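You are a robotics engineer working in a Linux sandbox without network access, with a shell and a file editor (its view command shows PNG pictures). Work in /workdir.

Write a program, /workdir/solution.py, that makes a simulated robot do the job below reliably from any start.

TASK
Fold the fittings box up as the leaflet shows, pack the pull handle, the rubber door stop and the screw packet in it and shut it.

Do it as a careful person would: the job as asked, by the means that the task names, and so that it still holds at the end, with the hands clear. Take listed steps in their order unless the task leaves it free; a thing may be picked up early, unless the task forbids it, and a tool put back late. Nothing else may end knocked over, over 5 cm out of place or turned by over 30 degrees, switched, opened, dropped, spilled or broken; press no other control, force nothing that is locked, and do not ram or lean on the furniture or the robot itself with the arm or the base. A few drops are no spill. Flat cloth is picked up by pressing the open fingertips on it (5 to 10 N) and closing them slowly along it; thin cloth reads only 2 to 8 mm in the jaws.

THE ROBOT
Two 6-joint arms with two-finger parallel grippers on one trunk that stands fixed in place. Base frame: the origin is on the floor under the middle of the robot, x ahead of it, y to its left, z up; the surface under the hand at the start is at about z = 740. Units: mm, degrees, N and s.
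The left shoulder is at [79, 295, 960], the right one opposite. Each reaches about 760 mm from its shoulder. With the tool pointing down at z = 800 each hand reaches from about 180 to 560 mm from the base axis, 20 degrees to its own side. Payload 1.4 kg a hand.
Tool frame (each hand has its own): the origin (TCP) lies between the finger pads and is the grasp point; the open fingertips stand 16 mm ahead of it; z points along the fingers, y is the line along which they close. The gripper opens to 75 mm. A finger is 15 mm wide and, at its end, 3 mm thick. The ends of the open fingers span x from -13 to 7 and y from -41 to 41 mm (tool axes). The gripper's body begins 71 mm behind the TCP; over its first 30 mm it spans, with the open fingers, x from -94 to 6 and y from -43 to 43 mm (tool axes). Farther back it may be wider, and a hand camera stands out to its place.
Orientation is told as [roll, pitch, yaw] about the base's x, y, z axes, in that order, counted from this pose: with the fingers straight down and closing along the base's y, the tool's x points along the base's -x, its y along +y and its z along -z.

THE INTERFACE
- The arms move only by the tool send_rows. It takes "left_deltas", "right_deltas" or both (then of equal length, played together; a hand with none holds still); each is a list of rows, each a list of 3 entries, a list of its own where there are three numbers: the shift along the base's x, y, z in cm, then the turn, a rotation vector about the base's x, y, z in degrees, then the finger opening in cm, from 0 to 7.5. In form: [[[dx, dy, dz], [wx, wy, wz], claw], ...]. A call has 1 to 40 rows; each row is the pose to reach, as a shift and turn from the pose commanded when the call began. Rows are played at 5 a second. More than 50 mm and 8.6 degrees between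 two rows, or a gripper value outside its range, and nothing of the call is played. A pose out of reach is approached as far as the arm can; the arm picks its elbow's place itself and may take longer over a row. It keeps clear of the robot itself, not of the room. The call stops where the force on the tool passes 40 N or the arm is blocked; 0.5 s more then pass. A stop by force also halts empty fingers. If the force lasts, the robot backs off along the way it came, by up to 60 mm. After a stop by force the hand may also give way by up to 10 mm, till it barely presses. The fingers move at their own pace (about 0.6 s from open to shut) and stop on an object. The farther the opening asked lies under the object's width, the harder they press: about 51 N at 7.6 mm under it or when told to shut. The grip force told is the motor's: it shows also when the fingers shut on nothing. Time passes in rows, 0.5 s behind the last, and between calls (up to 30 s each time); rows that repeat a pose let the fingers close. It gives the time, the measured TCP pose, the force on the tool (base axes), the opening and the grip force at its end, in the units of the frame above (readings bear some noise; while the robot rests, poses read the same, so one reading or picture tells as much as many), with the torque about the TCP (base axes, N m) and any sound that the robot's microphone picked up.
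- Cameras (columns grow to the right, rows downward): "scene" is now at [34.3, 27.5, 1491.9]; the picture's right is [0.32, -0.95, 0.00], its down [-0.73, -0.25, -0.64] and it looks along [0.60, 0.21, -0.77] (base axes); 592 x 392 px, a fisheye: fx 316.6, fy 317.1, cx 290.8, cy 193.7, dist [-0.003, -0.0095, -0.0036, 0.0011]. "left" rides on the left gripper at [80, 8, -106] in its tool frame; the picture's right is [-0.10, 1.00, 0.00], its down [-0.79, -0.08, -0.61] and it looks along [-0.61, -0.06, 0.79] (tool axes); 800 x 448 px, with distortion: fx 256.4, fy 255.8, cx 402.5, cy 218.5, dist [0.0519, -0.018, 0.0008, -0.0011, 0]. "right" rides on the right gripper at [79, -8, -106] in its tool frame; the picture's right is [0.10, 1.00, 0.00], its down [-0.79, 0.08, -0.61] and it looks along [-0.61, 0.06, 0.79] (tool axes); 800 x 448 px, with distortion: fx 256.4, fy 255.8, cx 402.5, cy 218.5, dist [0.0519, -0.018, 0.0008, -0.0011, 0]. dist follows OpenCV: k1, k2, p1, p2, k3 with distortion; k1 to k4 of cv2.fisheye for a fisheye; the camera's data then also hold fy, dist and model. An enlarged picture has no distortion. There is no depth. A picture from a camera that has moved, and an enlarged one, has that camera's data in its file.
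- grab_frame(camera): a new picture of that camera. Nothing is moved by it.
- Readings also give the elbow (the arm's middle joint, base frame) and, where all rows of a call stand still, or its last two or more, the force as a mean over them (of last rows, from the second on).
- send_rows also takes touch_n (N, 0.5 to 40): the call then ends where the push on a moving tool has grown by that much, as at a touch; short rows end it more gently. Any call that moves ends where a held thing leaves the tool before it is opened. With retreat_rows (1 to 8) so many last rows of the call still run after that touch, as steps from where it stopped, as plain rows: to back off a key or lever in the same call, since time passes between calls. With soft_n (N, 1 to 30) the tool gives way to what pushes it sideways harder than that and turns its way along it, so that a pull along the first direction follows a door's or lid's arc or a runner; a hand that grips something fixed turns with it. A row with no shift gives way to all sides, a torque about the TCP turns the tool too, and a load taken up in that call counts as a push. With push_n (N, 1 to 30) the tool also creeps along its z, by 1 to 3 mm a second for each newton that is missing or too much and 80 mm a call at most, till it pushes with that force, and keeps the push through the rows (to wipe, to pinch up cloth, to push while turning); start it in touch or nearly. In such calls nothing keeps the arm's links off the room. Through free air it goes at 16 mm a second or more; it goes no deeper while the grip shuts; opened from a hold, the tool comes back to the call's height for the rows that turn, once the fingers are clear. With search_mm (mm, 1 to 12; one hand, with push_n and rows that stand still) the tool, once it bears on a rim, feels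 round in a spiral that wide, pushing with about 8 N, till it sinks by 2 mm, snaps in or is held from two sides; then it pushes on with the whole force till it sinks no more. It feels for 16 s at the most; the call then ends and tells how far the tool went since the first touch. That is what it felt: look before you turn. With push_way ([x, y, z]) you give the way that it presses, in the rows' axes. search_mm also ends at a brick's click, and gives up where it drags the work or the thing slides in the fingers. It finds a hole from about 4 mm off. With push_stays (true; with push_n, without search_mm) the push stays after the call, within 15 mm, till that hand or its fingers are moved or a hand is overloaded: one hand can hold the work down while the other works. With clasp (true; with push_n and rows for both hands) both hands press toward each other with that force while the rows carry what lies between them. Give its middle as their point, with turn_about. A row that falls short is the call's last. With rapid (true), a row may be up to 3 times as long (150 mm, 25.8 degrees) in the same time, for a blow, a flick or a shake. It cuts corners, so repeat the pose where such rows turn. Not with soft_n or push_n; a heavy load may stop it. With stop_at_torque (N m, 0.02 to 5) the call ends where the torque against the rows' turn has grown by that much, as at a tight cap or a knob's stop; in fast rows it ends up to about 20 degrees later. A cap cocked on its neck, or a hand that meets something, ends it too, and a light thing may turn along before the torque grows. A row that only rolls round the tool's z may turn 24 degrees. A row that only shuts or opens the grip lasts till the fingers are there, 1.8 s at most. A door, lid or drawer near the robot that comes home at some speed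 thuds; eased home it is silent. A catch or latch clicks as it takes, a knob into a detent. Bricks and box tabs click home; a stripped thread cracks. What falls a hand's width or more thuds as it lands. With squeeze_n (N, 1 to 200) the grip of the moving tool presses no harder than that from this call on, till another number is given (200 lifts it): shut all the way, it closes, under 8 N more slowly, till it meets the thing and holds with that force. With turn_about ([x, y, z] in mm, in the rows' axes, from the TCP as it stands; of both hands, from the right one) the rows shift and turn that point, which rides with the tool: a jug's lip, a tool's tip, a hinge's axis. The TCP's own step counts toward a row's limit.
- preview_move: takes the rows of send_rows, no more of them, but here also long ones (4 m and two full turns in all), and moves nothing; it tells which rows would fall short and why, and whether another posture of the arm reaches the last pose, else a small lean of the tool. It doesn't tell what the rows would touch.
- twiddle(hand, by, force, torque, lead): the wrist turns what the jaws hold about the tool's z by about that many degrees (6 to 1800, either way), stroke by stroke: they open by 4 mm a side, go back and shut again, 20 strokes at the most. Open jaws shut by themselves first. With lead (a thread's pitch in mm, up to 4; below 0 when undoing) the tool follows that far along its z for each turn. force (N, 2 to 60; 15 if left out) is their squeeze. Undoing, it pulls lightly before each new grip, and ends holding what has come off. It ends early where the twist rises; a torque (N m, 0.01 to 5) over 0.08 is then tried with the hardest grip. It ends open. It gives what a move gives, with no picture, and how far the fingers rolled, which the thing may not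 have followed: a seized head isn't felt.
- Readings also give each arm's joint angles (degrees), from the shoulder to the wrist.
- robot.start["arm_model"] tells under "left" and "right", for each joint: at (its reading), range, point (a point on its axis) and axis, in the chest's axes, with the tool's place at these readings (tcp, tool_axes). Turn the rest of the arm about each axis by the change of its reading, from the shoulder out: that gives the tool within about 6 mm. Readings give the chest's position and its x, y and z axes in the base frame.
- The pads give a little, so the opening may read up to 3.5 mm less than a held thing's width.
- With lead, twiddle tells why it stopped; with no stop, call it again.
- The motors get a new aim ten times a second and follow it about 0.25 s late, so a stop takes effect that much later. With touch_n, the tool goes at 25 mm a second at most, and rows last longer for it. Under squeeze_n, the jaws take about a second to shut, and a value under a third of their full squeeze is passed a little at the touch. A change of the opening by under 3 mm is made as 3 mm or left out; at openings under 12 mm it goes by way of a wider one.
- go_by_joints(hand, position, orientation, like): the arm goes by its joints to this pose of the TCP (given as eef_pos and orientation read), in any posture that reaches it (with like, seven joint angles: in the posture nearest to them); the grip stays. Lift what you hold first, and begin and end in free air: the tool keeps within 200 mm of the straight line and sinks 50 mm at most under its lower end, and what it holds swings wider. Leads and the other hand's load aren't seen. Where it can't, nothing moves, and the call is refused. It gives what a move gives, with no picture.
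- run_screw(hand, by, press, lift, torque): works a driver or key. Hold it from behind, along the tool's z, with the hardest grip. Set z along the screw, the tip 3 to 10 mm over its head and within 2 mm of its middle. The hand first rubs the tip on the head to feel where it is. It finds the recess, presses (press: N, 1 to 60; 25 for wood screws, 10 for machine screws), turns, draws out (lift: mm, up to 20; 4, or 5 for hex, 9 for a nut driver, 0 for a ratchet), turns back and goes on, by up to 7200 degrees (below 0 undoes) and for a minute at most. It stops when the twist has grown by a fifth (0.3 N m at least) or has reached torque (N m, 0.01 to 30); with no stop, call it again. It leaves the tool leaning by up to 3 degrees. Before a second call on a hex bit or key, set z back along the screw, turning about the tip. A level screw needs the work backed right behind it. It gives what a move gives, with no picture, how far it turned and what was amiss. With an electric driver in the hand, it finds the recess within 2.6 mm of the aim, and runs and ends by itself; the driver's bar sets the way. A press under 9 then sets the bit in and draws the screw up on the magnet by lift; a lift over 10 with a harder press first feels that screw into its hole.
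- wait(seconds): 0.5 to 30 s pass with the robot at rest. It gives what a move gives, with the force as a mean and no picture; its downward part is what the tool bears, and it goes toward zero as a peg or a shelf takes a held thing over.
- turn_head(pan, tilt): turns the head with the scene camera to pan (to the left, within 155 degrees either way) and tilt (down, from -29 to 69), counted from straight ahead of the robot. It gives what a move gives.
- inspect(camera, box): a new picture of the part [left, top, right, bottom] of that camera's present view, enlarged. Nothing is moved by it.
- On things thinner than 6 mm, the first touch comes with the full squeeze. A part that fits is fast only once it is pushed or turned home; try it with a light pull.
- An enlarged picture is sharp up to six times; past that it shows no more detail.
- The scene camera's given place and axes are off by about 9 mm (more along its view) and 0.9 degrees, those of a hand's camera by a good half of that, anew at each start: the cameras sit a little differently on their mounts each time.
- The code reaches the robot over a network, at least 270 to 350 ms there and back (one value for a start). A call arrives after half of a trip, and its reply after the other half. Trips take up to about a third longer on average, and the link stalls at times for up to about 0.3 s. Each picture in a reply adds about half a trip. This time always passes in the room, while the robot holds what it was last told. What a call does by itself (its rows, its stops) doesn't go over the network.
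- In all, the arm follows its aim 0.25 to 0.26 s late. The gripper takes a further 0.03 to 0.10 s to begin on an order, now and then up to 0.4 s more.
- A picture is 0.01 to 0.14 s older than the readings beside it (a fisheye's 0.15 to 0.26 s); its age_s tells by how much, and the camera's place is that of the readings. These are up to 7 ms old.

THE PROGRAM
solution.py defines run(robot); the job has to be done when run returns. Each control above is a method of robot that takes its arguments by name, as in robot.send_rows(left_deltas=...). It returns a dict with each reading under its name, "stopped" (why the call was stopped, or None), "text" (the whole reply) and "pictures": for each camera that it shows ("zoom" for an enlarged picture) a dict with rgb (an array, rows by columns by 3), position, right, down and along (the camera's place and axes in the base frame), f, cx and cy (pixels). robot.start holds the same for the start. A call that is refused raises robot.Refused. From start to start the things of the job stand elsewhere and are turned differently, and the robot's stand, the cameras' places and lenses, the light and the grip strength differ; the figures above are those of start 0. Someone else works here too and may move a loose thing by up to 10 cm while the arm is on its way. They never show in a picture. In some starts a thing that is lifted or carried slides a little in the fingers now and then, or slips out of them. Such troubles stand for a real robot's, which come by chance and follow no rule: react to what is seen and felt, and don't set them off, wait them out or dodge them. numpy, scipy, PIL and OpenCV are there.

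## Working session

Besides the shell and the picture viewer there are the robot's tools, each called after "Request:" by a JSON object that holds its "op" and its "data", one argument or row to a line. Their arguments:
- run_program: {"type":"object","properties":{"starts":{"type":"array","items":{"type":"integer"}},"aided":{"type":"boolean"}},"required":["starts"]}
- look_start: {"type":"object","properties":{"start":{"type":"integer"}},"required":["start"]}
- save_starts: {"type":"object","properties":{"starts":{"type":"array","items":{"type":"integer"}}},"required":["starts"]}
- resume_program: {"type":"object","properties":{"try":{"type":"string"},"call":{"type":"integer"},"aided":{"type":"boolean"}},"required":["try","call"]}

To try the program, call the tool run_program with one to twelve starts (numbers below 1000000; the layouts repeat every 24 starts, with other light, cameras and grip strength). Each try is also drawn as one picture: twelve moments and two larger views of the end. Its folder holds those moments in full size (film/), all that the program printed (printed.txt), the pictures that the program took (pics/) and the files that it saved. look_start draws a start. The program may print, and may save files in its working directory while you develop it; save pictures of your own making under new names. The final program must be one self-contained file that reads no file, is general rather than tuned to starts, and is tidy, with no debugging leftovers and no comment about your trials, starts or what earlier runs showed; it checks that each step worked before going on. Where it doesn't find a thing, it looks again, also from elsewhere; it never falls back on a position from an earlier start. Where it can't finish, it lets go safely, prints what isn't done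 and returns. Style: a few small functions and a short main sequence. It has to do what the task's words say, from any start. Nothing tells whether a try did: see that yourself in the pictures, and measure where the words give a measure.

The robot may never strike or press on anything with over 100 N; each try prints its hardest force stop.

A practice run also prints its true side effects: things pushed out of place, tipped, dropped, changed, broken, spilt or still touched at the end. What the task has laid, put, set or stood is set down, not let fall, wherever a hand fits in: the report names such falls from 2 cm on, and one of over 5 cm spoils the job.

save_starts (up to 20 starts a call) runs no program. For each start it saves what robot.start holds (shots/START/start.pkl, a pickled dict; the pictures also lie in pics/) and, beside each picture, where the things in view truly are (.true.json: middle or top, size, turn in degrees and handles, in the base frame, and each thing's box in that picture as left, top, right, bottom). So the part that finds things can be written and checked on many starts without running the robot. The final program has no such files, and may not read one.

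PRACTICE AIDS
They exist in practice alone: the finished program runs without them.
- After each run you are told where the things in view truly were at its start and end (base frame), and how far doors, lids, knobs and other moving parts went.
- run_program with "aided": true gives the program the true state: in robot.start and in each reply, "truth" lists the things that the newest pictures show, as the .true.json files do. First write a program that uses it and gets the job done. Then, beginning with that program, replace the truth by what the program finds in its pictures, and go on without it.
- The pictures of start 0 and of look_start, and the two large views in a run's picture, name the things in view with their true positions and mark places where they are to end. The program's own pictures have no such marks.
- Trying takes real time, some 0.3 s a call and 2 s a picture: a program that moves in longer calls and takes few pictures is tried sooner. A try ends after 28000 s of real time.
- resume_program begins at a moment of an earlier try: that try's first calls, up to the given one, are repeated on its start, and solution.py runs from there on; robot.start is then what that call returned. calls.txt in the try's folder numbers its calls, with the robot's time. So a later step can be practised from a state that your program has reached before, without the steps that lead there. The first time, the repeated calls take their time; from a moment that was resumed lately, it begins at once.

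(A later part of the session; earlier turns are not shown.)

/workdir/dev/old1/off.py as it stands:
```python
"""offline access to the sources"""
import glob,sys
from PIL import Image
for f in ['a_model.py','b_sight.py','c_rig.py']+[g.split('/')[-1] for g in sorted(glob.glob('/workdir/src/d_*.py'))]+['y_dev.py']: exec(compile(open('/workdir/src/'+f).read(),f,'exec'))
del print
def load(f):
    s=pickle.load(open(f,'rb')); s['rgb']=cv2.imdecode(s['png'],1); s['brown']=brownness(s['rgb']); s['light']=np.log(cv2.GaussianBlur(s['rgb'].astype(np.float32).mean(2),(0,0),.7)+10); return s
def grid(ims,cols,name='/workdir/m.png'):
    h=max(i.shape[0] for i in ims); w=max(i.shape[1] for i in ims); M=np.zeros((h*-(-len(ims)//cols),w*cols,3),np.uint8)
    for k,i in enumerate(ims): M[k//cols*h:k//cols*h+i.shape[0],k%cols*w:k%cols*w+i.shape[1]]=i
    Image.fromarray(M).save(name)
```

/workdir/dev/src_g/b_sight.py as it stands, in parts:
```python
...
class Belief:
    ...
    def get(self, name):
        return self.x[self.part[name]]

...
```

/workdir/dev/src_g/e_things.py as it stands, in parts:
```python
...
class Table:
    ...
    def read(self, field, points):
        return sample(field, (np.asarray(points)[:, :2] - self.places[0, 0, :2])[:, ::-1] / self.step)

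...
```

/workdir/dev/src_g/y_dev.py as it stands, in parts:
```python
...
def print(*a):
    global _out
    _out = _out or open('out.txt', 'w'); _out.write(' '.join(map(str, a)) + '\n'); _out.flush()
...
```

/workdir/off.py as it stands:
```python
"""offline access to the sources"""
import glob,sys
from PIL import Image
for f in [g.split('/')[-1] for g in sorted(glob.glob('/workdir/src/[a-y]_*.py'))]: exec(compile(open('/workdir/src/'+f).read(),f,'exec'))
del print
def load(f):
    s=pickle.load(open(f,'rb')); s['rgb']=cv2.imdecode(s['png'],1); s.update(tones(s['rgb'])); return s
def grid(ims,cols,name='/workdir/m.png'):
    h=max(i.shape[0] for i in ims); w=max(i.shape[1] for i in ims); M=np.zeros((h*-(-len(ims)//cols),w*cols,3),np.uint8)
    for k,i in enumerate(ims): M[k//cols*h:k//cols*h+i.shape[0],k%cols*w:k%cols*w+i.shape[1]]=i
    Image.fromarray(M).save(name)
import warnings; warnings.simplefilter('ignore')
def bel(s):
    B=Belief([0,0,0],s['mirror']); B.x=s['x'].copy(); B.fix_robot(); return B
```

```bash
cd /workdir && cat src/c_rig.py src/d_look.py
```

```text
# ---------------------------------------------------------------- moving

AT, HEAD, LEAN, GAP, PAD, FORCE = slice(0, 3), 3, slice(4, 6), 6, 7, slice(8, 11)
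WORK_X = 393
NOWHERE = 1e4 * Y


def key(at=None, head=None, lean=None, gap=None, pad=None, force=(0, 0, 0)):
    """A waypoint in box axes; what is left out stays as it is.

    at: the place of the fingertips' middle, or of the point that lies pad mm from it along the tool's y;
    head: the heading of the hand's camera side; lean: degrees that the fingers point toward u and v;
    force: what the fingertip is to press with."""
    values = np.full(11, np.nan)
    for index, value in ((AT, at), (HEAD, head), (LEAN, lean), (GAP, gap), (PAD, pad), (FORCE, force)):
        if value is not None:
            values[index] = value
    return values


def attitude(head, lean):
    return turn([lean[1], -lean[0], 0]) @ turn((head - 180) * Z) @ DOWN


def head_and_lean(frame):
    lean = unit(frame[:2, 2]) * np.degrees(np.arccos(np.clip(-frame[2, 2], -1, 1)))
    side = turn([-lean[1], lean[0], 0]) @ frame[:, 0]
    return np.degrees(np.arctan2(side[1], side[0])) % 360, lean


def pace(ways, speed):
    """Rows along waypoints (waypoint, hand, value) that start, round corners and end gently."""
    legs = (np.diff(ways, axis=0) * [1, 1, 1, 3.5, 5, 5, 0.3, 1, 2, 2, 2])
    marks = np.r_[0, np.cumsum(np.linalg.norm(legs, axis=2).max(1) + 0.01)]
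    bends = np.linalg.norm(np.diff(unit(legs.reshape(len(legs), -1)), axis=0), axis=1)
    allowed = np.r_[4, 6 / (bends + 0.01), 1]
    gone = [0]
    while gone[-1] < marks[-1] or len(gone) % 10 != 1:
        limit = np.sqrt(allowed**2 + np.where(marks > gone[-1], 14, 28) * abs(marks - gone[-1])).min()
        gone.append(gone[-1] + min(speed, limit) / 10)
    rows = np.apply_along_axis(lambda values: np.interp(gone[10::10], marks, values), 0, ways)
    rows[..., GAP] = ways[np.minimum(np.searchsorted(marks, gone[10::10]), len(ways) - 1), :, GAP]
    return rows


def allowed(hand, q):
    """The nearest angles that keep within the joints' ranges and ahead of the trunk."""
    tcp, frame = tool_pose(hand, q)
    short = max(228 - tcp[0], 172 - tcp[0] - 85 * frame[0, 0])
    if short > 0 and tcp[2] < TABLE + 90:
        lever = levers(hand, q, tcp + frame @ TIP) @ X
        q = q + np.degrees(lever / STIFFNESS * short / 1000 / (lever**2 @ (1 / STIFFNESS)))
    return np.clip(q, [-150, -90, 17, -86, -86, -116], [150, 110, 170, 86, 86, 116])


class Rig:
    """The robot, moved in box axes with its friction, softness and reading errors made up for."""

    def __init__(self, robot):
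        self.robot, self.reply, self.belief = robot, robot.start, Belief((0, 0, 0), 1)
        self.overview, self.driver, self.adrift, self.laid = None, NOWHERE, set(), set()
        self.work_x, self.free_to, self.clicked = WORK_X, np.inf, False
        self.command = {hand: read_joints(self.reply, hand) for hand in SIDE}
        self.aim = dict(self.command)
        self.ways = {hand: np.zeros(6) for hand in SIDE}
        self.last = {hand: key(gap=self.reply[hand + "_finger_gap"], pad=0) for hand in SIDE}

    def as_key(self, hand, q, gap, pad):
        origin, axes = self.belief.frame()
        tcp, frame = tool_pose(hand, q + self.belief.joint_error(hand, q, self.ways[hand]))
        frame = axes.T @ frame * [1, self.belief.mirror, 1]
        at = (tcp - origin) @ axes + frame @ (TIP + pad * Y)
        return key(at, *head_and_lean(frame), gap, pad, self.last[hand][FORCE])

    def base_key(self, point, frame, gap=None):
        """A waypoint that is given in the base frame."""
        frame = self.belief.frame()[1].T @ frame * [1, self.belief.mirror, 1]
        return key(self.belief.to_box(point), *head_and_lean(frame), gap, 0)

    def hands(self):
        """The hand on the side of the front wall, and the one on the side of the lid."""
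        return ("right", "left")[::self.belief.mirror]

    def angle(self, name):
        return self.belief.angles()[name]

    def pinning(self):
        return [hand for hand in SIDE if self.last[hand][FORCE].any()]

    def gap(self, hand):
        return self.reply[hand + "_finger_gap"]

    def where(self, hand, pad=None):
        """Where the fingertip has got to."""
        pad = self.last[hand][PAD] if pad is None else pad
        return self.as_key(hand, read_joints(self.reply, hand), self.gap(hand), pad)[AT]

    def berth(self, hand, q, margin):
        """The shift that keeps an arm so far from the screwdriver."""
        (middles, radii), (_, width, height) = bulk(hand, q), DRIVER.size
        away = middles - laid_at(self.driver, np.minimum(middles[:, 2:] - TABLE, height - width / 4) * Z)
        lack = np.maximum(0, radii + width / 2 + margin - np.linalg.norm(away, axis=1))
        return unit(lack @ unit(away)) * lack.max()

    def motor_aim(self, hand, row):
        """The motor angles of a row, and how much more they need to press with its force."""
        origin, axes = self.belief.frame()
        frame, point = axes @ attitude(row[HEAD], row[LEAN]), origin + axes @ row[AT]
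        tcp, frame = point - frame @ (TIP + row[PAD] * Y), frame * [1, self.belief.mirror, 1]
        q = joint_angles(hand, tcp + self.berth(hand, joint_angles(hand, tcp, frame), 22), frame)
        lever = levers(hand, q, point)
        press = lever @ axes @ row[FORCE] / STIFFNESS
        press /= max(1, np.linalg.norm(press @ lever) / 0.128)
        return q - self.belief.joint_error(hand, q, self.ways[hand]), np.degrees(press)

    def move(self, ways, speed=40, hold=0, **options):
        """Takes each hand of ways through its waypoints, all in step."""
        count, tracks = max(map(len, ways.values())), []
        for hand, keys in ways.items():
            pad = self.last[hand][PAD] if np.isnan(keys[0][PAD]) else keys[0][PAD]
            track = [self.as_key(hand, self.aim[hand], self.last[hand][GAP], pad)]
            for waypoint in keys + keys[-1:] * (count - len(keys)):
                track.append(np.where(np.isnan(waypoint), track[-1], waypoint))
            tracks.append(track)
            self.aim[hand] = read_joints(self.reply, hand)
        rows = []
        for row in pace(np.swapaxes(tracks, 0, 1), speed):
            rows.append({})
            for hand, values in zip(ways, row):
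                q, press = self.motor_aim(hand, values)
                self.ways[hand] = np.clip(self.ways[hand] + (q - self.aim[hand]) / 0.1, -1, 1)
                self.aim[hand], self.last[hand] = q, values
                load = weight_torques(hand, q)
                drag = (FRICTION + 0.14 * abs(load)) * self.ways[hand] - 0.033 * load
                rows[-1][hand] = np.r_[allowed(hand, q + press + drag), values[GAP]]
        self.play(rows + rows[-1:] * hold, options)
        for hand in self.adrift & set(ways) - set(self.pinning()):
            if self.last[hand][AT][2] > 44:
                self.settle(hand)

    def delta(self, hand, start, row):
        (p0, frame0), (p1, frame1) = tool_pose(hand, start), tool_pose(hand, row)
        return [list((p1 - p0) / 10), list(turn_of(frame1 @ frame0.T)), float(np.clip(row[6] / 10, 0, 7.5))]

    def play(self, rows, options):
        fine = [{hand: np.r_[self.command[hand], row[6]] for hand, row in rows[0].items()}]
        for row in rows:
            before = fine[-1]
            steps = [self.delta(hand, before[hand], row[hand]) for hand in row]
            count = 1 + int(max(max(np.linalg.norm(s[0]) / 4.7, np.linalg.norm(s[1]) / 8.2) for s in steps))
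            fine += [{hand: before[hand] + (row[hand] - before[hand]) * (k + 1) / count for hand in row}
                     for k in range(count)]
        batch = fine[1:41]
        deltas = {hand + "_deltas": [self.delta(hand, self.command[hand], row[hand]) for row in batch] for hand in batch[0]}
        self.reply = self.robot.send_rows(**deltas, **options)
        self.clicked |= "click" in self.reply["text"]
        cut = re.search(r"(stopped in|out of reach.*?) row (\d+)(.*)", self.reply["text"])
        played = int(cut[2]) if cut else len(batch)
        self.command.update({hand: row[:6] for hand, row in fine[played].items()})
        rest = self.after_cut(cut[3], fine[played], fine[played + 1:]) if cut else fine[played + 1:]
        if rest:
            self.play(rest, {})

    def after_cut(self, why, moved, rest):
        """Takes in that a call ended early; gives the rows to go on with, in which a pinning hand presses again."""
        self.adrift.update(SIDE)
        if not re.search(r"held thing left|short by [0-2]\.\d mm", why):
            rest = []
            for hand in moved:
                self.aim[hand], self.last[hand][FORCE] = read_joints(self.reply, hand), 0
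                self.command[hand] = self.aim[hand]
        if "now the measured" in why:
            pins = {hand: np.r_[self.command[hand], self.last[hand][GAP]] for hand in self.pinning()}
            self.command = {hand: read_joints(self.reply, hand) for hand in SIDE}
            rest = [{**pins, **row} for row in rest or [{}] if pins or row]
        return rest

    def settle(self, hand):
        """After a call that was cut short, makes the robot's commanded pose the one that is reckoned with here."""
        tcp, frame = tool_pose(hand, self.command[hand])
        angles = Rotation.from_matrix(frame @ DOWN).as_euler("xyz", degrees=True)
        try:
            self.reply = self.robot.go_by_joints(hand=hand, position=tcp.tolist(), orientation=angles.tolist())
            self.adrift.discard(hand)
        except self.robot.Refused:
            pass

    def grasp(self, hand, squeeze):
        """Shuts the fingers, and waits till they press."""
        self.move({hand: [key(gap=0)]}, hold=7, squeeze_n=squeeze)
        for _ in range(6):
            if self.reply[hand + "_gripper_force"] < squeeze / 2:
                self.reply = self.robot.wait(seconds=0.5)

    def insist(self, hand, way, most):
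        """Pushes harder along way, up to most newtons, till the fingertip gets to its last waypoint."""
        for _ in range(4):
            goal, force = self.last[hand][AT], self.last[hand][FORCE]
            short = (goal - self.where(hand)) @ way
            if short < 3 or force @ way >= most:
                break
            self.move({hand: [key(goal, force=force + way * np.clip(short / 3, 1, 3))]}, 16)

    def shoot(self, name, middle=None, half=None):
        """A picture and what is known of the arms with it; the scene's may be enlarged round a spot on the table."""
        if middle is None:
            shot = self.robot.grab_frame(camera=name)["pictures"][name]
        else:
            corners = [[middle[0] + a, middle[1] + b, TABLE] for a in (-half, 0, half) for b in (-half, 0, half)]
            pixels = np.clip(project(self.overview, corners), 0, self.overview["rgb"].shape[1::-1])
            box = [int(value) for value in (*pixels.min(0), *pixels.max(0))]
            shot = self.robot.inspect(camera=name, box=box)["pictures"]["zoom"]
        return dict(shot, name=name, axes=np.array([shot[k] for k in ("right", "down", "along")]),
                    joints={hand: (read_joints(self.reply, hand), self.ways[hand]) for hand in SIDE},
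                    gaps={hand: self.gap(hand) for hand in SIDE}, **tones(shot["rgb"]))


# ---------------------------------------------------------------- finding the box

UPRIGHT = attitude(180, (0, 0))
# Place, heading and lean of the front hand and of the lid hand, from where their cameras look at the blank.
VIEWS = [(((-20, -130, 90), 265, (0, 5)), ((-20, 250, 90), 95, (0, -5))),
         (((-110, -50, 70), 180, (-10, 25)), ((-110, 190, 70), 180, (-10, -25))),
         (((20, -70, 55), 285, (-15, 0)), ((20, 230, 55), 75, (-15, 0))),
         (((-70, -110, 70), 240, (25, -10)), ((-70, 240, 70), 120, (25, 10))),
         (((-100, -60, 45), 135, (0, 0)), ((-80, 240, 45), 225, (0, 0))),
         (((-30, -200, 120), 250, (0, 15)), ((-30, 330, 120), 110, (0, -15)))]
OPEN = [{"back": back, "lid": lid} for back in range(0, 91, 3) for lid in range(-9, min(back + 12, 82), 3)]


def rock(rig, hand, name, v, press):
    """Rocks the box on its back crease, by a fingertip at v, till the base or the back wall lies on the table."""
    other, angle, at = "back" if name == "base" else "base", rig.angle(name), rig.where(hand)
    path = [on_panel(name, [-15, v, CARD], {name: share * angle})[0] for share in (1, 0.5, 0)]
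    rig.move({hand: [key(), key([*at[:2], max(55, at[2])]), key(path[0] + 55 * Z, 170, (0, 29), 0, 0), key(path[0] + 12 * Z)]})
    rig.move({hand: [key(spot) for spot in path] + [key(force=-press * Z)]}, 8)
    rig.belief.set_folds({name: 0, other: angle, "lid": 0})


def withdraw(rig, hand, *further):
    """Eases off and lifts a hand clear of the box; the one that has rocked it onto its back first sets it down."""
    front, back = rig.hands()
    if hand == front and rig.angle("base") > 8:
        withdraw(rig, back, key((0, 345, 130), lean=(0, 0), gap=0, pad=0))
        rock(rig, front, "base", 20, 3)
    at = rig.where(hand)
    rig.move({hand: [key(at + 3 * Z), key([*at[:2], max(90, at[2] + 10)]), *further]})


def make_way(rig, hand):
    """Takes a hand to its end of the box, out of the head's view of it."""
    withdraw(rig, hand, key((0, -205 if hand == rig.hands()[0] else 335, 115), lean=(0, 0)))


def within_reach(rig, hand, point, frame=UPRIGHT, gap=None):
    """A waypoint in the base frame, with the fingers pointing outward as far as the arm needs to get there."""
    out = unit((point - shoulder(hand)) * (1, 1, 0))
    for lean in range(0, 40, 2):
        leaning = turn(np.cross(out, Z) * lean) @ frame
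        q = joint_angles(hand, point - leaning @ TIP, leaning)
        if q[2] > 30 and q[3] < 83:
            break
    return rig.base_key(point, leaning, gap)


def above_shoulder(rig, hand, out=300):
    return within_reach(rig, hand, np.array([310 - out / 5, out * SIDE[hand], TABLE + 250]))


def hands_aside(rig):
    ways = {}
    for hand in SIDE:
        if rig.where(hand)[2] < 80:
            withdraw(rig, hand)
        if np.linalg.norm(rig.where(hand, 0) - above_shoulder(rig, hand, 470)[AT]) > 40:
            ways[hand] = [above_shoulder(rig, hand), above_shoulder(rig, hand, 470)]
    if ways:
        rig.move(ways)


def box_picture(rig):
    return rig.shoot("scene", rig.belief.to_base((0, 65, 0)), 280)


def fit_box(rig, unsure=()):
    """Places the box by a new picture, which is given back if the box was found in it."""
    belief, shot, fits = rig.belief, dict(box_picture(rig), unsure=unsure), []
    index, before = belief.part["place"], belief.get("place")

    def fit_from(start, reaches):
        belief.reset(index, start, (15, 15, 4))
        fits.append((belief.update([shot], reaches), list(belief.get("place"))))

    fit_from(before, (24, 12, 6, 3))
    fit_from(before, (7, 4, 3))
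    if max(fits)[0] < 0.8:
        fit_from(belief.search_box(shot, before[2] + np.arange(-40, 41, 4))[1], (12, 6, 3))
    share, place = max(fits)
    belief.reset(index, place if share > 0.55 else before, (15, 15, 4))
    return shot if share > 0.55 and belief.update([shot], (3,)) else None


def find_box(rig):
    """Finds the flat blank, and on which side its lid lies."""
    hands_aside(rig)
    for pan in (0, 20, -20):
        rig.robot.turn_head(pan=pan, tilt=62)
        rig.overview = rig.shoot("scene")
        score, place, mirror = max((*Belief((0, 0, 0), m).search_box(rig.overview, range(-90, 90, 5)), m) for m in (1, -1))
        rig.belief = Belief(place, mirror, rig.belief.search_brink(rig.overview))
        if score > 0.3 and fit_box(rig):
            return
    raise Failed("the box was not found")


def find_driver(rig):
    """Finds the screwdriver of the job next to this one, which stands on its block as high as the wrists."""
    spots = np.array(list(product(range(350, 700, 75), range(-675, 700, 75), [TABLE])))
    best = max(rig.belief.search_things(rig.overview, spots, [DRIVER]), key=lambda match: match.score)
    rig.driver = best.place if best.score > 0.25 else NOWHERE


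def viewpoint(rig, hand, at, head, lean):
    point = np.clip(rig.belief.to_base(at), (270, -310, 0), (440, 310, np.inf))
    out = (point - shoulder(hand)) * (1, 1, 0)
    point -= unit(out) * max(0, np.linalg.norm(out) - 410)
    return key(rig.belief.to_box(point), head - rig.belief.get("place")[2] * rig.belief.mirror, lean, 75, 0)


def fit_views(belief, views):
    """The shares of the outline that are found in the hands' views, and the belief fitted to them.

    A fit that its first view leads astray is begun anew from the next view."""
    fits = []
    for first in range(len(views)):
        fitted = deepcopy(belief)
        shares = [fitted.update(shots, (40, 24, 12, 6, 3) if k < 2 else (16, 8, 4, 3))
                  for k, shots in enumerate(views[first:] + views[:first])]
        fits.append((shares, fitted))
        if np.mean(shares) > 0.86:
            break
    return max(fits, key=lambda fit: sum(fit[0]))


def calibrate(rig):
    """Learns the errors of the arms and cameras from pictures of the blank, whose shape is known."""
    find_box(rig)
    find_driver(rig)
    views = []
    rig.move({hand: [above_shoulder(rig, hand)] for hand in SIDE})
    for poses in VIEWS:
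        rig.move({hand: [viewpoint(rig, hand, *pose)] for hand, pose in zip(rig.hands(), poses)}, hold=1)
        views.append([rig.shoot(hand) for hand in SIDE])
    hands_aside(rig)
    for shots in zip(*views):
        rig.belief.learn_mount(shots)
    shares, rig.belief = fit_views(rig.belief, views[::-1])
    rig.belief.fix_robot()
    before = rig.belief.get("place")
    if min(shares) < 0.5 or not fit_box(rig) or abs(rig.belief.get("place") - before).max() > 2:
        raise Failed("the pictures of the blank do not agree")
    find_driver(rig)


def look(rig, *choices):
    """Finds the box again; takes from each list of folds the one that the picture bears out best."""
    if rig.angle("back") > 8 and not choices:
        choices = [OPEN]
    belief, unsure = rig.belief, [name for folds in choices for name in folds[0]]
    shot, pinned = fit_box(rig, unsure), rig.pinning()
    if not shot:
        hands_aside(rig)
        place = belief.search_box(rig.shoot("scene"), range(-60, 61, 4))[1]
        belief.reset(belief.part["place"], place, 1)
        shot = fit_box(rig, unsure)
    if not shot:
        raise Failed("the box is not to be seen in the shape it should have")
    for folds in choices:
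        belief.set_folds(max(folds, key=lambda angles: belief.evidence(shot, angles)))
    if pinned and (not rig.pinning() or out_of_place(rig) > 2):
        raise Failed("the box did not stay where it was pinned")
    return shot


def work_place(rig):
    """Where the box is folded: both hands reach its base, and one its lid, with room left beside the screwdriver."""
    room = np.sign(rig.driver[1]) * np.interp(abs(rig.driver[1]), (420, 490), (25, 0))
    return np.array([rig.work_x, -85 * rig.belief.mirror - room, 0])


def out_of_place(rig):
    return abs((rig.belief.get("place") - work_place(rig)) / (10, 13, 4)).max()


def slide_box(rig, goal):
    """Draws the box to a place by two fingertips: one on the base and one on the flat lid, or else both on the base."""
    for hand in rig.pinning():
        withdraw(rig, hand)
    belief, lowering, drawing, lifting = rig.belief, {}, {}, {}
    spread = rig.angle("back") >= 8 and not rig.laid
    spots, gap, press = ((-10,), 75, -12 * Z) if spread else ((-45,) if rig.laid else (-45, 195), 0, -6 * Z)

    def over(place, height):
        point = laid_at(place, np.array([u, v * belief.mirror, CARD + height]))
        return within_reach(rig, hand, point, turn(spread * place[2] * Z) @ UPRIGHT, gap)

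    for hand, v in zip(rig.hands(), spots):
        u = np.clip(370 - belief.to_base((0, v, 0))[0], -65, 35)
        start, end = over(belief.get("place"), 0), over(goal, 0)
        end[FORCE] = (5 if spread else 4) * unit(end[AT] - start[AT]) + press
        lowering[hand] = [over(belief.get("place"), height) for height in (110, 20)]
        drawing[hand] = [start, key(force=press), key(force=end[FORCE]), end]
        lifting[hand] = [key(force=press), over(goal, 90)]
    rig.move({hand: [above_shoulder(rig, hand)] + keys for hand, keys in lowering.items()})
    rig.move(drawing, 10)
    rig.move(lifting)
    hands_aside(rig)
    look(rig)
```

```bash
cd /workdir && cat sh.py sh.sh; cat tabs.py; cat dev/NOTES* 2>/dev/null | head -50; ls dev; ls runs | sed 's/_.*//' | uniq | tr '\n' ' '
```

```text
from off import *
np.set_printoptions(precision=0)
def unaided(run,f,ref):
    c=json.load(open(f'runs/{run}/pics/{f}_zoom.json')); rgb=np.array(Image.open(f'runs/{run}/pics/{f}_zoom.png').convert('RGB'))
    s={k:np.array(v) if isinstance(v,list) else v for k,v in c.items()}
    s.update(rgb=rgb,name='scene',axes=np.array([s[k] for k in('right','down','along')]),joints=ref['joints'],gaps=ref['gaps'],x=ref['x'].copy(),mirror=ref['mirror'],T={},**tones(rgb))
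    B=bel(s); s['x'][B.part['scene mount']]=0; return s
def fitted(s,brink):
    import types; B=bel(s); B.brink=brink; rig=types.SimpleNamespace(belief=B,shoot=lambda *a:s); return B,fit_box(rig,['back','lid','flap'])
def cases():
    for d in sorted(glob.glob('runs/07[789]_*')+glob.glob('runs/085*')):
        if os.path.exists(d+'/ck_shut.pkl'): yield d[5:],load(sorted(glob.glob(d+'/shots/*.pkl'))[-1]),pickle.load(open(d+'/ck_shut.pkl','rb'))[1].get('brink',0)
    ref=load(sorted(glob.glob('runs/085_start102/shots/*.pkl'))[-1])
    for r,f in (('086_start245',380),('086_start245',406),('081_start113',417),('081_start113',442)): yield r,unaided(r,f,ref),275
if __name__=='__main__':
  for n,s,br in cases():
    B,sh=fitted(s,br); E=np.array([B.evidence(sh,a) for a in TUCKED]).reshape(3,-1)
    A=max((B.evidence(sh,{**a,'flap':B.angles()['flap']}),a['back'],a['lid']) for a in OPEN if a['back']<67)
    print(n.replace('_start',':'),B.mirror,E.max(0).astype(int),np.array(A).astype(int),'%.2f'%SHARE[-1])
#!/bin/sh
sed -E 's/ err \[.*//; s/ f=0 0 0//; s/ o=180 0/ o/; s/ g=.*//; s/at=-10 //' ${1:-$(ls -d /workdir/runs/* | tail -1)}/out.txt | grep -v " 80 38 o" | cut -c1-120
import glob,sys,re
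for r in sys.argv[1:]:
  for d in sorted(glob.glob(f'runs/{r}_*')):
    L=open(d+'/out.txt').read().split('\n'); o=[]; on=0
    for k,l in enumerate(L):
        if 'CHECKPOINT fold_front_ears' in l or (k==0 and not any('CHECKPOINT fold_front_ears' in x for x in L)): on=1
        if 'CHECKPOINT fold_front ' in l: break
        if not on: continue
        m=re.match(r'(\d+) (\w) at=(.*?) o=(.*?) d=(.*?) (f=.*? )?F=(.*?) g=(\d+)',l)
        if m and re.match(r'-1\d -(57|49|56|7\d|8\d) ',m[3]) and not m[3].endswith(' 63'): o.append(f"{m[5].split()[1]},{m[5].split()[2]}"+(f"g{m[8]}" if int(m[8])<30 else ''))
        if 'click' in l: o.append('CLICK')
        if 'FAILED' in l: o.append('FAIL')
        if l.startswith('   T') and (y:=re.search(r' y=(-?\d+)',l)): o.append(f'[y{y[1]}]')
    print(d[5:].replace('_start',' '),' '.join(o)[:230])
base.py
cal.pkl
cal.py
d_fold_051.py
dims.py
e1.py
e2.py
e3.py
e4.py
e5.py
e9_shut_ok.py
final_e.py
fitk.py
fr.py
g_shut_065.py
g_shut_066.py
mov.py
old1
pnp.py
rect.py
reg.py
src_e
src_f
src_g
tips.py
003 004 005 006 007 008 009 010 011 012 013 014 015 016 017 018 019 020 021 022 023 024 025 026 027 028 029 030 031 032 033 034 035 036 037 038 039 040 041 042 043 044 045 046 047 048 049 050 051 052 053 054 055 056 057 058 059 060 061 062 063 064 065 066 067 068 069 070 071 072 073 074 075 076 077 078 079 080 081 082 083 084 085 086 087 088 089 090 091 092 093 094 095 096 097 098 099 100 101 102 103 104 105 106 107 108 109 110 111 112 113 114 115 116 117 118 119 120 121 
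```

```bash
cd /workdir && cat src/a_model.py | sed -n 1,253p
```

```text
"""Folds the fittings box, packs the pull handle, the door stop and the screw packet in it and shuts it.

The flat blank, whose shape is known, serves to calibrate the arms and cameras. Then one hand pins the card while the
other folds it, and the head's camera checks each fold. Units: mm, degrees, N."""
import re
from collections import namedtuple
from copy import deepcopy
from itertools import product

import cv2
import numpy as np
from scipy.ndimage import map_coordinates
from scipy.spatial import KDTree
from scipy.spatial.distance import cdist
from scipy.spatial.transform import Rotation

TABLE = 740.0
X, Y, Z = np.eye(3)


class Failed(Exception):
    """A step could not be done."""


def turn(vector):
    """Rotation matrix of a rotation vector in degrees."""
    return cv2.Rodrigues(np.radians(np.asarray(vector, float)))[0]


def turn_of(matrix):
    return Rotation.from_matrix(matrix).as_rotvec(degrees=True)


def unit(vectors):
    return vectors / (np.linalg.norm(vectors, axis=-1, keepdims=True) + 1e-9)


# ---------------------------------------------------------------- the arms

SIDE = {"left": 1, "right": -1}
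DOWN = np.diag([-1.0, 1.0, -1.0])
TIP = np.array([3.0, 0.0, 16.0])
LINKS = np.array([[21, 0, 0], [0, 0, 264], [-60, 0, 245], [0.9, 0, 73.6], [0, 0, 0], [44, 0, 166.6]])
AXES = np.array([Z, Y, Y, Y, X, Z])
MASS = np.array([0, 1.47, 0.98, 0.47, 0.2, 0.8])
STIFFNESS = np.array([80, 80, 80, 10, 10, 10.0])
FRICTION = np.array([0.45, 0.48, 0.45, 1.17, 1.1, 1.0])


def shoulder(hand):
    return np.array([60, 300 * SIDE[hand], 960.0])


def chain(hand, q):
    """The joints' places (the TCP last), their axes, and the tool's axes."""
    frame, points, axes = np.eye(3), [shoulder(hand)], []
    for angle, axis, link in zip(q, AXES, LINKS):
        frame = frame @ turn(axis * angle)
        axes.append(frame @ axis)
        points.append(points[-1] + frame @ link)
    return np.array(points), np.array(axes), frame


def tool_pose(hand, q):
    points, _, frame = chain(hand, q)
    return points[-1], frame


def joint_angles(hand, tcp, frame):
    wrist = tcp - frame @ LINKS[5] - shoulder(hand)
    swing = np.degrees(np.arctan2(wrist[1], wrist[0]))
    back = turn(-swing * Z)
    pitch, yaw, roll = Rotation.from_matrix(back @ frame).as_euler("YXZ", degrees=True)
    pitch %= 360
    x, _, z = back @ wrist - LINKS[0] - turn(pitch * Y) @ LINKS[3]
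    upper, fore, span = LINKS[1, 2], np.linalg.norm(LINKS[2]), np.hypot(x, z)
    bend = np.arccos(np.clip((span**2 - upper**2 - fore**2) / (2 * upper * fore), -1, 0.994))
    lift = np.degrees(np.arctan2(x, z) - np.arctan2(fore * np.sin(bend), upper + fore * np.cos(bend)))
    elbow = np.degrees(bend + np.arctan2(-LINKS[2, 0], LINKS[2, 2]))
    return np.array([swing, lift, elbow, pitch - lift - elbow, yaw, roll])


def levers(hand, q, point):
    """Metres that a point on the tool goes per radian of each joint."""
    points, axes, _ = chain(hand, q)
    return np.cross(axes, point - points[:-1]) / 1000


def weight_torques(hand, q):
    points, axes, _ = chain(hand, q)
    middles = (points[:-1] + points[1:]) / 2
    moments = [MASS[i:] @ (middles[i:] - points[i]) for i in range(6)]
    return (np.cross(moments, -0.00981 * Z) * axes).sum(1)


def bulk(hand, q):
    """Middles and radii of balls that cover the gripper, its camera and the wrist."""
    points, axes, frame = chain(hand, q)
    on_tool = points[-1] + [[-80, -48, -80], [-80, 48, -80], [-80, 0, -75], [80, 0, -115], [0, 0, -45]] @ frame.T
    return np.r_[on_tool, [points[4] - 65 * axes[4], points[4], points[3]]], np.array([27, 27, 27, 25, 60, 35, 55, 65])


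def read_joints(reply, hand):
    frame = Rotation.from_euler("xyz", reply[hand + "_orientation"], degrees=True).as_matrix() @ DOWN
    return joint_angles(hand, np.array(reply[hand + "_eef_pos"]), frame)


# ---------------------------------------------------------------- the blank
# Box axes: u across the blank, away from the robot; v along it, toward the lid; z up from the table.

CARD = 3.0


def whole(*half):
    return list(half) + [(-u, v) for u, v in half[::-1]]


# name: (parent, a point on its crease, the way from the crease into the panel, outline)
# The base and the back wall have no parent: the crease between them lies on the table, and both rise from there.
PANELS = {
    "base": (None, (0, 76.5), -Y, whole((101.5, -76.5), (101.5, 76.5))),
    "front": ("base", (0, -76.5), -Y, whole((103, -125.7), (103, -76.5))),
    "top": ("front", (0, -125.7), -Y, whole((99, -132.6), (99, -125.7))),
    "inner": ("top", (0, -132.6), -Y,
              whole((38, -178), (39, -181), (71, -181), (72, -178), (96.5, -178), (99, -132.6))),
    "back": (None, (0, 76.5), Y, whole((103, 76.5), (103, 125.6))),
    "lid": ("back", (0, 125.6), Y, whole((97.5, 125.6), (97.5, 268.5))),
    "flap": ("lid", (0, 268.5), Y, whole((92, 268.5), (81, 310))),
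}
for _name, _s in (("far", 1), ("near", -1)):
    for _part, _parent, (_u, _v), _way, _outline in (
        (" side", "base", (101.5, 0), _s * X, [(101.5, -73.3), (150.5, -73.3), (150.5, 73.3), (101.5, 73.3)]),
        (" front ear", _name + " side", (126, -73.3), -Y,
         [(104, -73.3), (104, -131), (138, -131), (147.5, -113), (147.5, -73.3)]),
        (" back ear", _name + " side", (126, 73.3), Y,
         [(104, 73.3), (149, 73.3), (149, 111), (139, 131), (104, 131)]),
        (" wing", "lid", (96.9, 212), _s * X,
         [(96.9, 133), (105, 134), (117, 143), (129, 159), (138, 178), (138, 247.5), (96.9, 262.5)]),
    ):
        PANELS[_name + _part] = (_parent, (_s * _u, _v), _way, [(_s * u, v) for u, v in _outline[::_s]])
CREASES = list(PANELS)


def fold(angles):
    """For each panel, the turn and shift that take it from the flat blank to the folded box."""
    placed = {}
    for name, (parent, crease, way, _) in PANELS.items():
        frame, shift = placed[parent] if parent else (np.eye(3), np.zeros(3))
        pivot = np.array([*crease, CARD / 2])
        bent = frame @ turn(np.cross(way, Z) * angles.get(name, 0))
        placed[name] = (bent, shift + (frame - bent) @ pivot)
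    return placed


def on_panel(name, flat, angles):
    """Where a point of the flat blank lies at these folds, and its panel's axes."""
    frame, shift = fold(angles)[name]
    return frame @ flat + shift, frame


def on_panels(placed, flat, numbers):
    frames, shifts = (np.array(a)[numbers] for a in zip(*placed.values()))
    return np.einsum("nij,nj->ni", frames, flat) + shifts


def hangs_on(name, names):
    return name is not None and (name in names or hangs_on(PANELS[name][0], names))


def rim_points(spacing=6):
    """Points along the panels' outlines: the panel's number, the point, the way out, and if it is off the crease."""
    rim = []
    for number, (_, _, way, outline) in enumerate(PANELS.values()):
        corners = np.c_[outline, np.full(len(outline), CARD / 2)]
        for a, b in zip(corners, np.roll(corners, -1, 0)):
            count, out = int(np.linalg.norm(b - a) / spacing), unit(np.cross(b - a, Z))
            rim += [(number, a + (b - a) * (k + 0.5) / count, out, out @ way > -0.99) for k in range(count)]
    return [np.array(column) for column in zip(*rim)]


RIM_PANEL, RIM_POINT, RIM_OUT, RIM_FREE = rim_points()


def rim_of(names):
    return np.array([hangs_on(name, names) for name in PANELS])[RIM_PANEL]


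def within(outline, points):
    a = np.array(outline, float)[:, None] - points[:, :2]
    b = np.roll(a, -1, 0)
    crossed = (a[..., 1] > 0) != (b[..., 1] > 0)
    ahead = (a[..., 0] * b[..., 1] > a[..., 1] * b[..., 0]) == (b[..., 1] > 0)
    return (crossed & ahead).sum(0) % 2 == 1


def panel_seen(placed, eye, points, before=-np.inf):
    """The number of the panel that the eye sees toward each point, at least so far before it, or -1."""
    nearest, seen = 1 - before / np.linalg.norm(points - eye, axis=1), np.full(len(points), -1)
    for number, (name, (frame, shift)) in enumerate(placed.items()):
        start, rays = (eye - shift) @ frame, (points - eye) @ frame
        depth = (CARD / 2 - start[2]) / (rays[:, 2] + 1e-9)
        hit = (depth > 0) & (depth < nearest) & within(PANELS[name][3], start + rays * depth[:, None])
        nearest[hit], seen[hit] = depth[hit], number
    return seen


# ---------------------------------------------------------------- the things

def block(length, width, *heights):
    return np.array(list(product((-length / 2, length / 2), (-width / 2, width / 2), heights)))


def rings(*sizes):
    return np.array([turn(angle * Z) @ (radius, 0, height) for radius, height in sizes for angle in range(0, 360, 30)])


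HANDLE, STOP, PACKET = "pull handle", "rubber door stop", "screw packet"
PLACES_IN_BOX = {HANDLE: (0, 40), STOP: (-53, -15), PACKET: (24, -15)}
ANY_WAY = dict.fromkeys(range(0, 180, 15), 38)
# odds: what a match counts; grips: the width in the jaws for each heading of the hand; parts: solids that show
# more (1) or less (-1) of the thing's colour than what is round them; score and place: how well and where it was seen
Thing = namedtuple("Thing", "name odds size grips parts score place", defaults=(0, None))
WAYS_TO_LIE = [
    Thing(HANDLE, 1, (112, 16, 21), {0: 16}, [(block(112, 16, 21), 1)]),
    *(Thing(HANDLE, 1.15, (112, 21, 16), {0: 12},
            [(block(112, 6, 13, 16), 1)] + [(block(16, 21, 16) + (end, side, 0), 1) for end in (48, -48)])
      for side in (8, -8)),
    Thing(STOP, 1, (38, 38, 20), ANY_WAY, [(rings((19, 0), (19, 13), (13, 20)), 1), (rings((5.5, 21)), -1)]),
    Thing(STOP, 0.92, (38, 38, 20), ANY_WAY, [(rings((13, 0), (19, 7), (19, 20)), 1)]),
    Thing(STOP, 0.9, (38, 20, 38), {90: 38}, [(rings((19, -8), (19, 8))[:, (0, 2, 1)] + 19 * Z, 1)]),
    Thing(PACKET, 1, (60, 40, 20), {0: 40, 90: 60}, [(block(60, 40, 0, 20), 1)]),
    Thing(PACKET, 0.9, (60, 20, 40), {0: 20}, [(block(60, 20, 0, 40), 1)]),
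    Thing(PACKET, 0.9, (40, 20, 60), {90: 40}, [(block(40, 20, 0, 60), 1)]),
]
DRIVER = Thing("screwdriver", 1, (42, 42, 226), {}, [(block(42, 42, 120, 226), 1)])


def on_end(thing):
    return thing.size[2] >= thing.size[0]


def laid_at(place, points):
    """Points of a thing in the base frame, when it lies on the table at this x, y and heading."""
    return points @ turn(place[2] * Z).T + (*place[:2], TABLE)


def girth(thing, margin=0):
    """Points round a thing, so far outside it."""
    length, width, _ = thing.size
    return laid_at(thing.place, np.concatenate([rings((width / 2 + margin, 10)) + end * (length - width) * X
                                                for end in (-0.5, 0, 0.5)]))
```

```bash
cd /workdir && cat > sht.py <<'E'
import glob,sys,re
for r in sys.argv[1:]:
  for d in sorted(glob.glob(f'runs/{r}_*')):
    try: L=open(d+'/out.txt').read().split('\n')
    except: continue
    st={}; on=not any('CHECKPOINT pack' in x for x in L) ; o=[]
    for l in L:
        if l.startswith('   T'):
            for k,v in re.findall(r' (\w+)=(-?\d+)',l.split('|')[0]): st[k]=v
        if 'CHECKPOINT pack' in l: on=1; o.append(' '.join(f'{k}{st.get(k)}' for k in('back','lid','flap','fw','nw','x'))+' |')
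        if not on: continue
        m=re.match(r'(\d+) (\w) at=(.*?) o=(.*?) d=(.*?) (f=.*? )?F=(.*?) g=(\d+)',l)
        if m and int(m[8])>70 and m[3].startswith('-10 ') and int(m[3].split()[2])<120: o.append(f"{m[5].split()[1]},{m[5].split()[2]}")
        if 'FAILED' in l: o.append('FAIL'); break
    if len(o)>1: print(d[5:].replace('_start',' '),' '.join(o)[:200])
E
python3 sht.py 104 113 115 121
```

```text
113 294 back32 lidNone flap53 fw89 nw90 x394 | -2,-3 -1,-2 -2,-4 2,-4 5,-1 4,1 6,-6 6,-3
113 295 back32 lidNone flap54 fw92 nw89 x396 | 0,-3 0,-2 -1,-4 3,-3 5,-1 5,1 4,-7 5,-3
113 296 back40 lidNone flap54 fw91 nw90 x407 | -2,-3 0,-2 0,-5 5,-2 6,0 2,3 1,-6 2,-3
113 297 back40 lidNone flap51 fw91 nw87 x387 | -3,-3 -2,-2 -2,-4 2,-3 6,-2 4,0 4,-7 5,-3
113 298 back40 lidNone flap47 fw94 nw91 x404 | -4,-5 -4,-4 -5,-5 3,-2 3,-3 3,1 1,-7 1,-7
113 299 back40 lidNone flap48 fw91 nw90 x393 | -3,-3 -4,-2 -4,-1 2,-6 5,0 4,3 11,14 -2,-3 -1,-8 2,-6 5,1 7,4 6,-6 7,-3
113 300 back40 lidNone flap52 fw91 nw90 x398 | -3,-3 -2,-1 -3,-2 4,-3 6,-1 3,2 4,-6 5,-4
113 301 back40 lidNone flap49 fw90 nw92 x400 | -4,-5 -3,-3 -3,-5 2,-7 6,-2 3,0 1,-8 2,-5
113 312 back32 lidNone flap55 fw90 nw88 x394 | -3,-3 -2,-1 -2,-4 0,-6 4,0 5,1 6,-6 7,-3
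113 314 back32 lid2 flap55 fw87 nw89 x382 | 0,-1 0,-1 -1,-2 3,-5 7,1 4,2 3,-6 4,-2
113 319 back40 lidNone flap54 fw90 nw89 x400 | -3,-3 0,-2 0,-3 4,-6 7,0 5,3 4,-6 6,-3
113 320 back40 lidNone flap53 fw90 nw89 x406 | -2,-3 -1,-2 -1,-2 4,-3 6,0 5,2 3,-6 4,-4
115 294 back40 lidNone flap53 fw90 nw90 x402 | -2,-1 -1,-2 -2,-4 2,-6 5,0 2,4 2,-6 3,-3
115 302 back40 lidNone flap53 fw91 nw87 x382 | -3,-4 -2,-1 1,-2 7,-1 7,-1 4,3 4,-6 4,-4
115 303 back40 lidNone flap51 fw91 nw89 x393 | -5,-4 -2,-1 -3,-3 2,-4 5,-1 3,2 2,-6 3,-5
115 314 back40 lid2 flap53 fw91 nw90 x382 | -1,-2 -1,-2 -1,-3 3,-1 5,0 4,2 4,-6 5,-2
121 304 back32 lidNone flap52 fw90 nw90 x403 | -1,-2 0,0 -1,-2 1,-5 3,2 4,1 2,-6 3,-3
121 305 back32 lidNone flap53 fw94 nw90 x390 | -4,-4 -2,-2 0,-2 6,-1 7,-1 4,3 4,-7 5,-4
121 306 back40 lidNone flap53 fw89 nw90 x409 | 0,-3 0,-2 -2,-3 4,-5 6,1 4,3 3,-6 5,-3
121 307 back40 lidNone flap52 fw90 nw91 x393 | -2,-3 -2,-3 -3,-3 2,-2 4,0 3,2 3,-4 4,0
121 308 back40 lidNone flap48 fw92 nw92 x394 | -5,-4 -4,-2 -2,-4 4,-3 5,-2 4,1 3,-6 3,-4
121 309 back40 lidNone flap50 fw90 nw89 x393 | -2,-3 -3,-1 -1,-2 5,0 7,0 5,3 12,14 0,-3 -1,-9 4,-5 7,0 6,3 5,-7 6,-4
121 310 back40 lidNone flap53 fw91 nw91 x400 | -2,-3 -1,-2 -1,-2 3,-2 5,0 5,3 5,-6 6,-3
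121 311 back40 lidNone flap50 fw91 nw90 x395 | -6,-4 -3,-1 -3,-3 5,-1 5,-2 3,2 11,12 -5,-3 0,-7 5,-4 7,1 7,4 16,16 FAIL
121 313 back40 lidNone flap54 fw93 nw88 x394 | -2,-6 0,-2 0,-3 5,-1 6,-1 4,3 4,-7 5,-4
121 315 back40 lidNone flap50 fw89 nw92 x393 | -5,-5 -3,-2 -3,-4 2,-3 5,-3 3,1 5,13 -1,-3 1,-8 6,-4 8,1 6,2 16,18 FAIL
121 316 back40 lidNone flap57 fw93 nw88 x392 | -3,-3 -1,-1 -2,-4 2,-6 5,0 6,2 6,-5 6,-3
121 317 back40 lidNone flap50 fw91 nw89 x385 | -4,-4 -3,-3 0,-2 6,0 6,-1 3,2 1,-6 2,-3
```

```bash
cd /workdir && ls runs/121_start311 runs/121_start311/film | head -40; cat mont.py; cat off.py; cat ed.py
```

```text
runs/121_start311:
calls.txt
ck_calibrate.pkl
ck_clear_table.pkl
ck_fold_back_ears.pkl
ck_fold_front.pkl
ck_fold_front_ears.pkl
ck_fold_sides.pkl
ck_fold_wings_and_flap.pkl
ck_pack.pkl
ck_raise_back.pkl
film
film.png
looks.pkl
moves.pkl
out.txt
pics
printed.txt
shots
solution.py

runs/121_start311/film:
00_0s.png
01_48s.png
02_88s.png
03_153s.png
04_251s.png
05_398s.png
06_551s.png
07_759s.png
08_866s.png
09_973s.png
10_1143s.png
11_1360s.png
import sys
from PIL import Image, ImageDraw
def mont(files,out,cols=3,w=592):
    ims=[Image.open(f).convert('RGB') for f in files]
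    ims=[i.resize((w,int(i.height*w/i.width)),Image.LANCZOS) for i in ims]
    h=max(i.height for i in ims); rows=(len(ims)+cols-1)//cols
    M=Image.new('RGB',(w*cols,h*rows))
    for k,i in enumerate(ims):
        ImageDraw.Draw(i).text((4,4),files[k].split('/')[-1],fill=(255,0,0))
        M.paste(i,(k%cols*w,k//cols*h))
    M.save(out)
if __name__=='__main__':
    mont(sys.argv[3:],'m.png',int(sys.argv[1]),int(sys.argv[2]))
"""offline access to the sources"""
import glob,sys
from PIL import Image
for f in [g.split('/')[-1] for g in sorted(glob.glob('/workdir/src/[a-y]_*.py'))]: exec(compile(open('/workdir/src/'+f).read(),f,'exec'))
del print
def load(f):
    s=pickle.load(open(f,'rb')); s['rgb']=cv2.imdecode(s['png'],1); s.update(tones(s['rgb'])); return s
def grid(ims,cols,name='/workdir/m.png'):
    h=max(i.shape[0] for i in ims); w=max(i.shape[1] for i in ims); M=np.zeros((h*-(-len(ims)//cols),w*cols,3),np.uint8)
    for k,i in enumerate(ims): M[k//cols*h:k//cols*h+i.shape[0],k%cols*w:k%cols*w+i.shape[1]]=i
    Image.fromarray(M).save(name)
import warnings; warnings.simplefilter('ignore')
def bel(s):
    B=Belief([0,0,0],s['mirror']); B.x=s['x'].copy(); B.fix_robot(); return B
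def sub(f,*pairs):
    f=f if '/' in f or f.endswith('.py') else __import__('glob').glob(f'/workdir/src/{f}_*.py')[0]
    s=open(f).read()
    for a,b in zip(pairs[::2],pairs[1::2]):
        assert a in s,(f,a); s=s.replace(a,b)
    open(f,'w').write(s)
def put(f,text):
    """replace (or append) top-level defs / methods by name"""
    import re,glob
    f=glob.glob(f'/workdir/src/{f}_*.py')[0]; s=open(f).read(); text=text.strip('\n')
    ind=re.match(' *',text)[0]; name=re.match(r' *((def|class) \w+)',text)[1]
    m=re.search(rf'^{ind}{name}\b.*?(?=\n+ {{0,{len(ind)}}}\S|\n*\Z)',s,re.S|re.M); assert m,name
    open(f,'w').write(s[:m.start()]+text+s[m.end():])
```

```bash
cd /workdir && cat > fw.py <<'E'
import glob,sys,re
for r in sys.argv[1:]:
  for d in sorted(glob.glob(f'runs/{r}_*')):
    try: L=open(d+'/out.txt').read().split('\n')
    except: continue
    st={}; on=not any('CHECKPOINT fold_front_ears' in x for x in L) ; o=[]
    for l in L:
        if l.startswith('   T'):
            for k,v in re.findall(r' (\w+)=(-?\d+)',l.split('|')[0]): st[k]=v
        if 'CHECKPOINT fold_front_ears' in l: on=1; o.append(' '.join(f'{st.get(k)}' for k in('nfe','ffe'))+' |')
        if 'CHECKPOINT fold_front ' in l: break
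        if not on: continue
        if l.startswith('   T') and 'saw front' in l:
            o.append('T'+'/'.join(str(st.get(k)) for k in('front','top','inner'))+' s'+'/'.join(re.findall(r' (?:front|top|inner)=(-?\d+)',l.split('|')[1])[:3]))
        m=re.match(r'(\d+) (\w) at=(.*?) o=(.*?) d=(.*?) (f=.*? )?F=(.*?) g=(\d+)',l)
        if m and m[3].startswith('-10 ') and int(m[8])>60: o.append(f"{m[5].split()[1]},{m[5].split()[2]}")
        if 'FAILED' in l: o.append('FAIL'); break
    if len(o)>1: print(d[5:].replace('_start',' '),' '.join(o)[:200])
E
python3 fw.py 113 115 121
```

```text
113 294 77 None | T42/None/14 s36/21/9 T40/39/12 s48/28/12 3,1 4,7 -4,-1 1,-5 -5,-9 T90/79/100 s90/80/100
113 295 75 None | T41/2/15 s32/21/9 T41/42/11 s48/28/12 0,0 15,5 -1,-1 5,6 10,11 T90/79/100 s90/80/100
113 296 74 None | T42/None/14 s36/21/9 T40/39/11 s48/28/12 1,0 11,15 -4,1 0,-12 -2,-7 T90/78/101 s90/80/100
113 297 75 None | T41/3/14 s36/14/6 T41/40/11 s48/28/12 1,0 17,13 -4,-2 4,8 -3,-3 -1,-14 -4,-10 T90/77/102 s90/80/100
113 298 74 None | T42/None/14 s40/14/6 T42/40/10 s48/28/12 0,1 4,15 -6,2 9,14 -5,-1 -1,-8 -2,-4 T90/80/99 s90/80/100
113 299 75 None | T41/3/14 s36/14/6 T43/40/10 s44/35/15 0,-1 18,9 -2,0 8,10 -1,1 0,-10 -1,-6 T90/81/98 s90/80/100
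113 300 76 None | T42/None/15 s36/21/9 T42/42/11 s44/35/15 2,0 11,15 -4,2 11,13 -3,-2 -2,-9 -1,-4 T90/81/98 s90/80/100
113 301 75 None | T39/None/15 s36/14/6 T39/32/13 s44/28/12 0,-1 14,14 0,1 12,14 -2,0 -1,-10 -4,-8 T90/79/100 s90/80/100
113 312 75 None | T41/3/14 s36/14/6 T41/41/10 s48/28/12 1,-1 5,7 -4,-1 1,6 5,10 T90/79/100 s90/80/100
113 314 75 None | T42/None/14 s40/14/6 T42/41/10 s44/35/15 3,-1 5,6 -3,-1 1,-9 -4,-9 T90/79/100 s90/80/100
113 319 75 None | T41/None/15 s32/21/9 T39/40/12 s36/42/18 1,-1 3,7 -4,-1 -1,-12 -2,-7 T90/80/99 s90/80/100
113 320 74 None | T41/None/15 s36/14/6 T41/37/12 s48/28/12 -1,0 17,14 -1,1 14,15 -1,1 2,-9 -2,-6 T90/81/98 s90/80/100
115 294 75 None | T41/None/14 s40/14/6 T41/40/12 s48/28/12 0,1 5,16 -3,-1 0,4 -4,-7 T90/78/101 s90/80/100
115 302 75 None | T42/None/14 s36/21/9 T42/40/10 s48/28/12 2,-1 8,8 -5,-1 -1,-6 -7,-9 T52/43/64 s48/42/18 FAIL
115 303 76 None | T42/3/14 s40/14/6 T42/40/11 s48/28/12 3,0 3,6 -5,-2 0,-2 -7,-11 T90/82/97 s90/80/100
115 314 75 None | T41/3/14 s40/14/6 T41/39/10 s48/28/12 1,-1 5,6 -4,0 0,-11 -3,-9 T90/79/100 s90/80/100
121 304 77 None | T41/None/15 s40/14/6 T38/42/12 s40/35/15 1,-1 5,7 -4,1 1,9 -2,-2 4,7 -2,-2 4,10 -2,-1 -16,-19 -25,-14 T46/30/21 s48/35/15 FAIL
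121 305 75 None | T41/None/15 s36/21/9 T41/42/10 s44/35/15 0,-2 14,14 -3,-2 3,5 9,12 T90/78/101 s90/80/100
121 306 76 None | T42/None/14 s44/7/3 T40/38/11 s40/35/15 0,-2 5,6 -4,-1 1,4 -7,-7 T90/76/103 s90/80/100
121 307 75 -4 | T41/2/15 s36/14/6 T39/41/12 s40/35/15 2,-2 8,9 -5,-1 -3,-10 -1,-5 T90/81/98 s90/80/100
121 308 75 None | T40/None/14 s32/21/9 T40/40/11 s40/35/15 1,1 11,13 -5,0 -2,-9 -4,-7 T90/78/100 s90/80/100
121 309 77 None | T42/3/13 s40/14/6 T42/41/10 s44/35/15 0,-1 11,11 -6,-1 6,10 -5,-1 -3,-8 -3,-3 T90/81/98 s90/80/100
121 310 76 None | T41/None/15 s36/14/6 T39/43/10 s40/35/15 -1,0 18,14 -4,-1 2,11 -3,-3 2,7 -2,-2 4,7 -2,-3 4,9 -2,-3 4,12 -3,-2 3,12 -2,-3 -15,-21 -23,-16 T48/28/23 s48/35/15 FAIL
121 311 76 None | T41/3/13 s36/14/6 T41/40/10 s48/28/12 1,0 12,14 -2,0 13,13 -1,0 2,-10 -1,-7 T90/79/100 s90/80/100
121 313 74 None | T41/None/15 s36/21/9 T41/43/10 s44/35/15 3,0 7,6 -5,-3 1,9 -3,-4 4,9 -3,-3 4,11 0,-2 -14,-19 -26,-15 T45/32/17 s52/28/12 FAIL
121 315 75 None | T41/2/14 s40/14/6 T41/41/10 s48/28/12 1,-1 -12,-18 -1,-6 -17,-20 -27,-14 T46/29/10 s52/21/9 FAIL
121 316 76 None | T40/None/14 s36/14/6 T40/40/10 s40/35/15 0,1 2,7 -5,1 1,8 1,-4 -15,-22 -25,-15 T47/29/19 s48/35/15 FAIL
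121 317 75 None | T42/3/14 s36/21/9 T42/40/10 s44/35/15 1,-1 18,8 -2,-1 9,10 -1,-2 -2,-8 -2,-4 T90/80/99 s90/80/100
```

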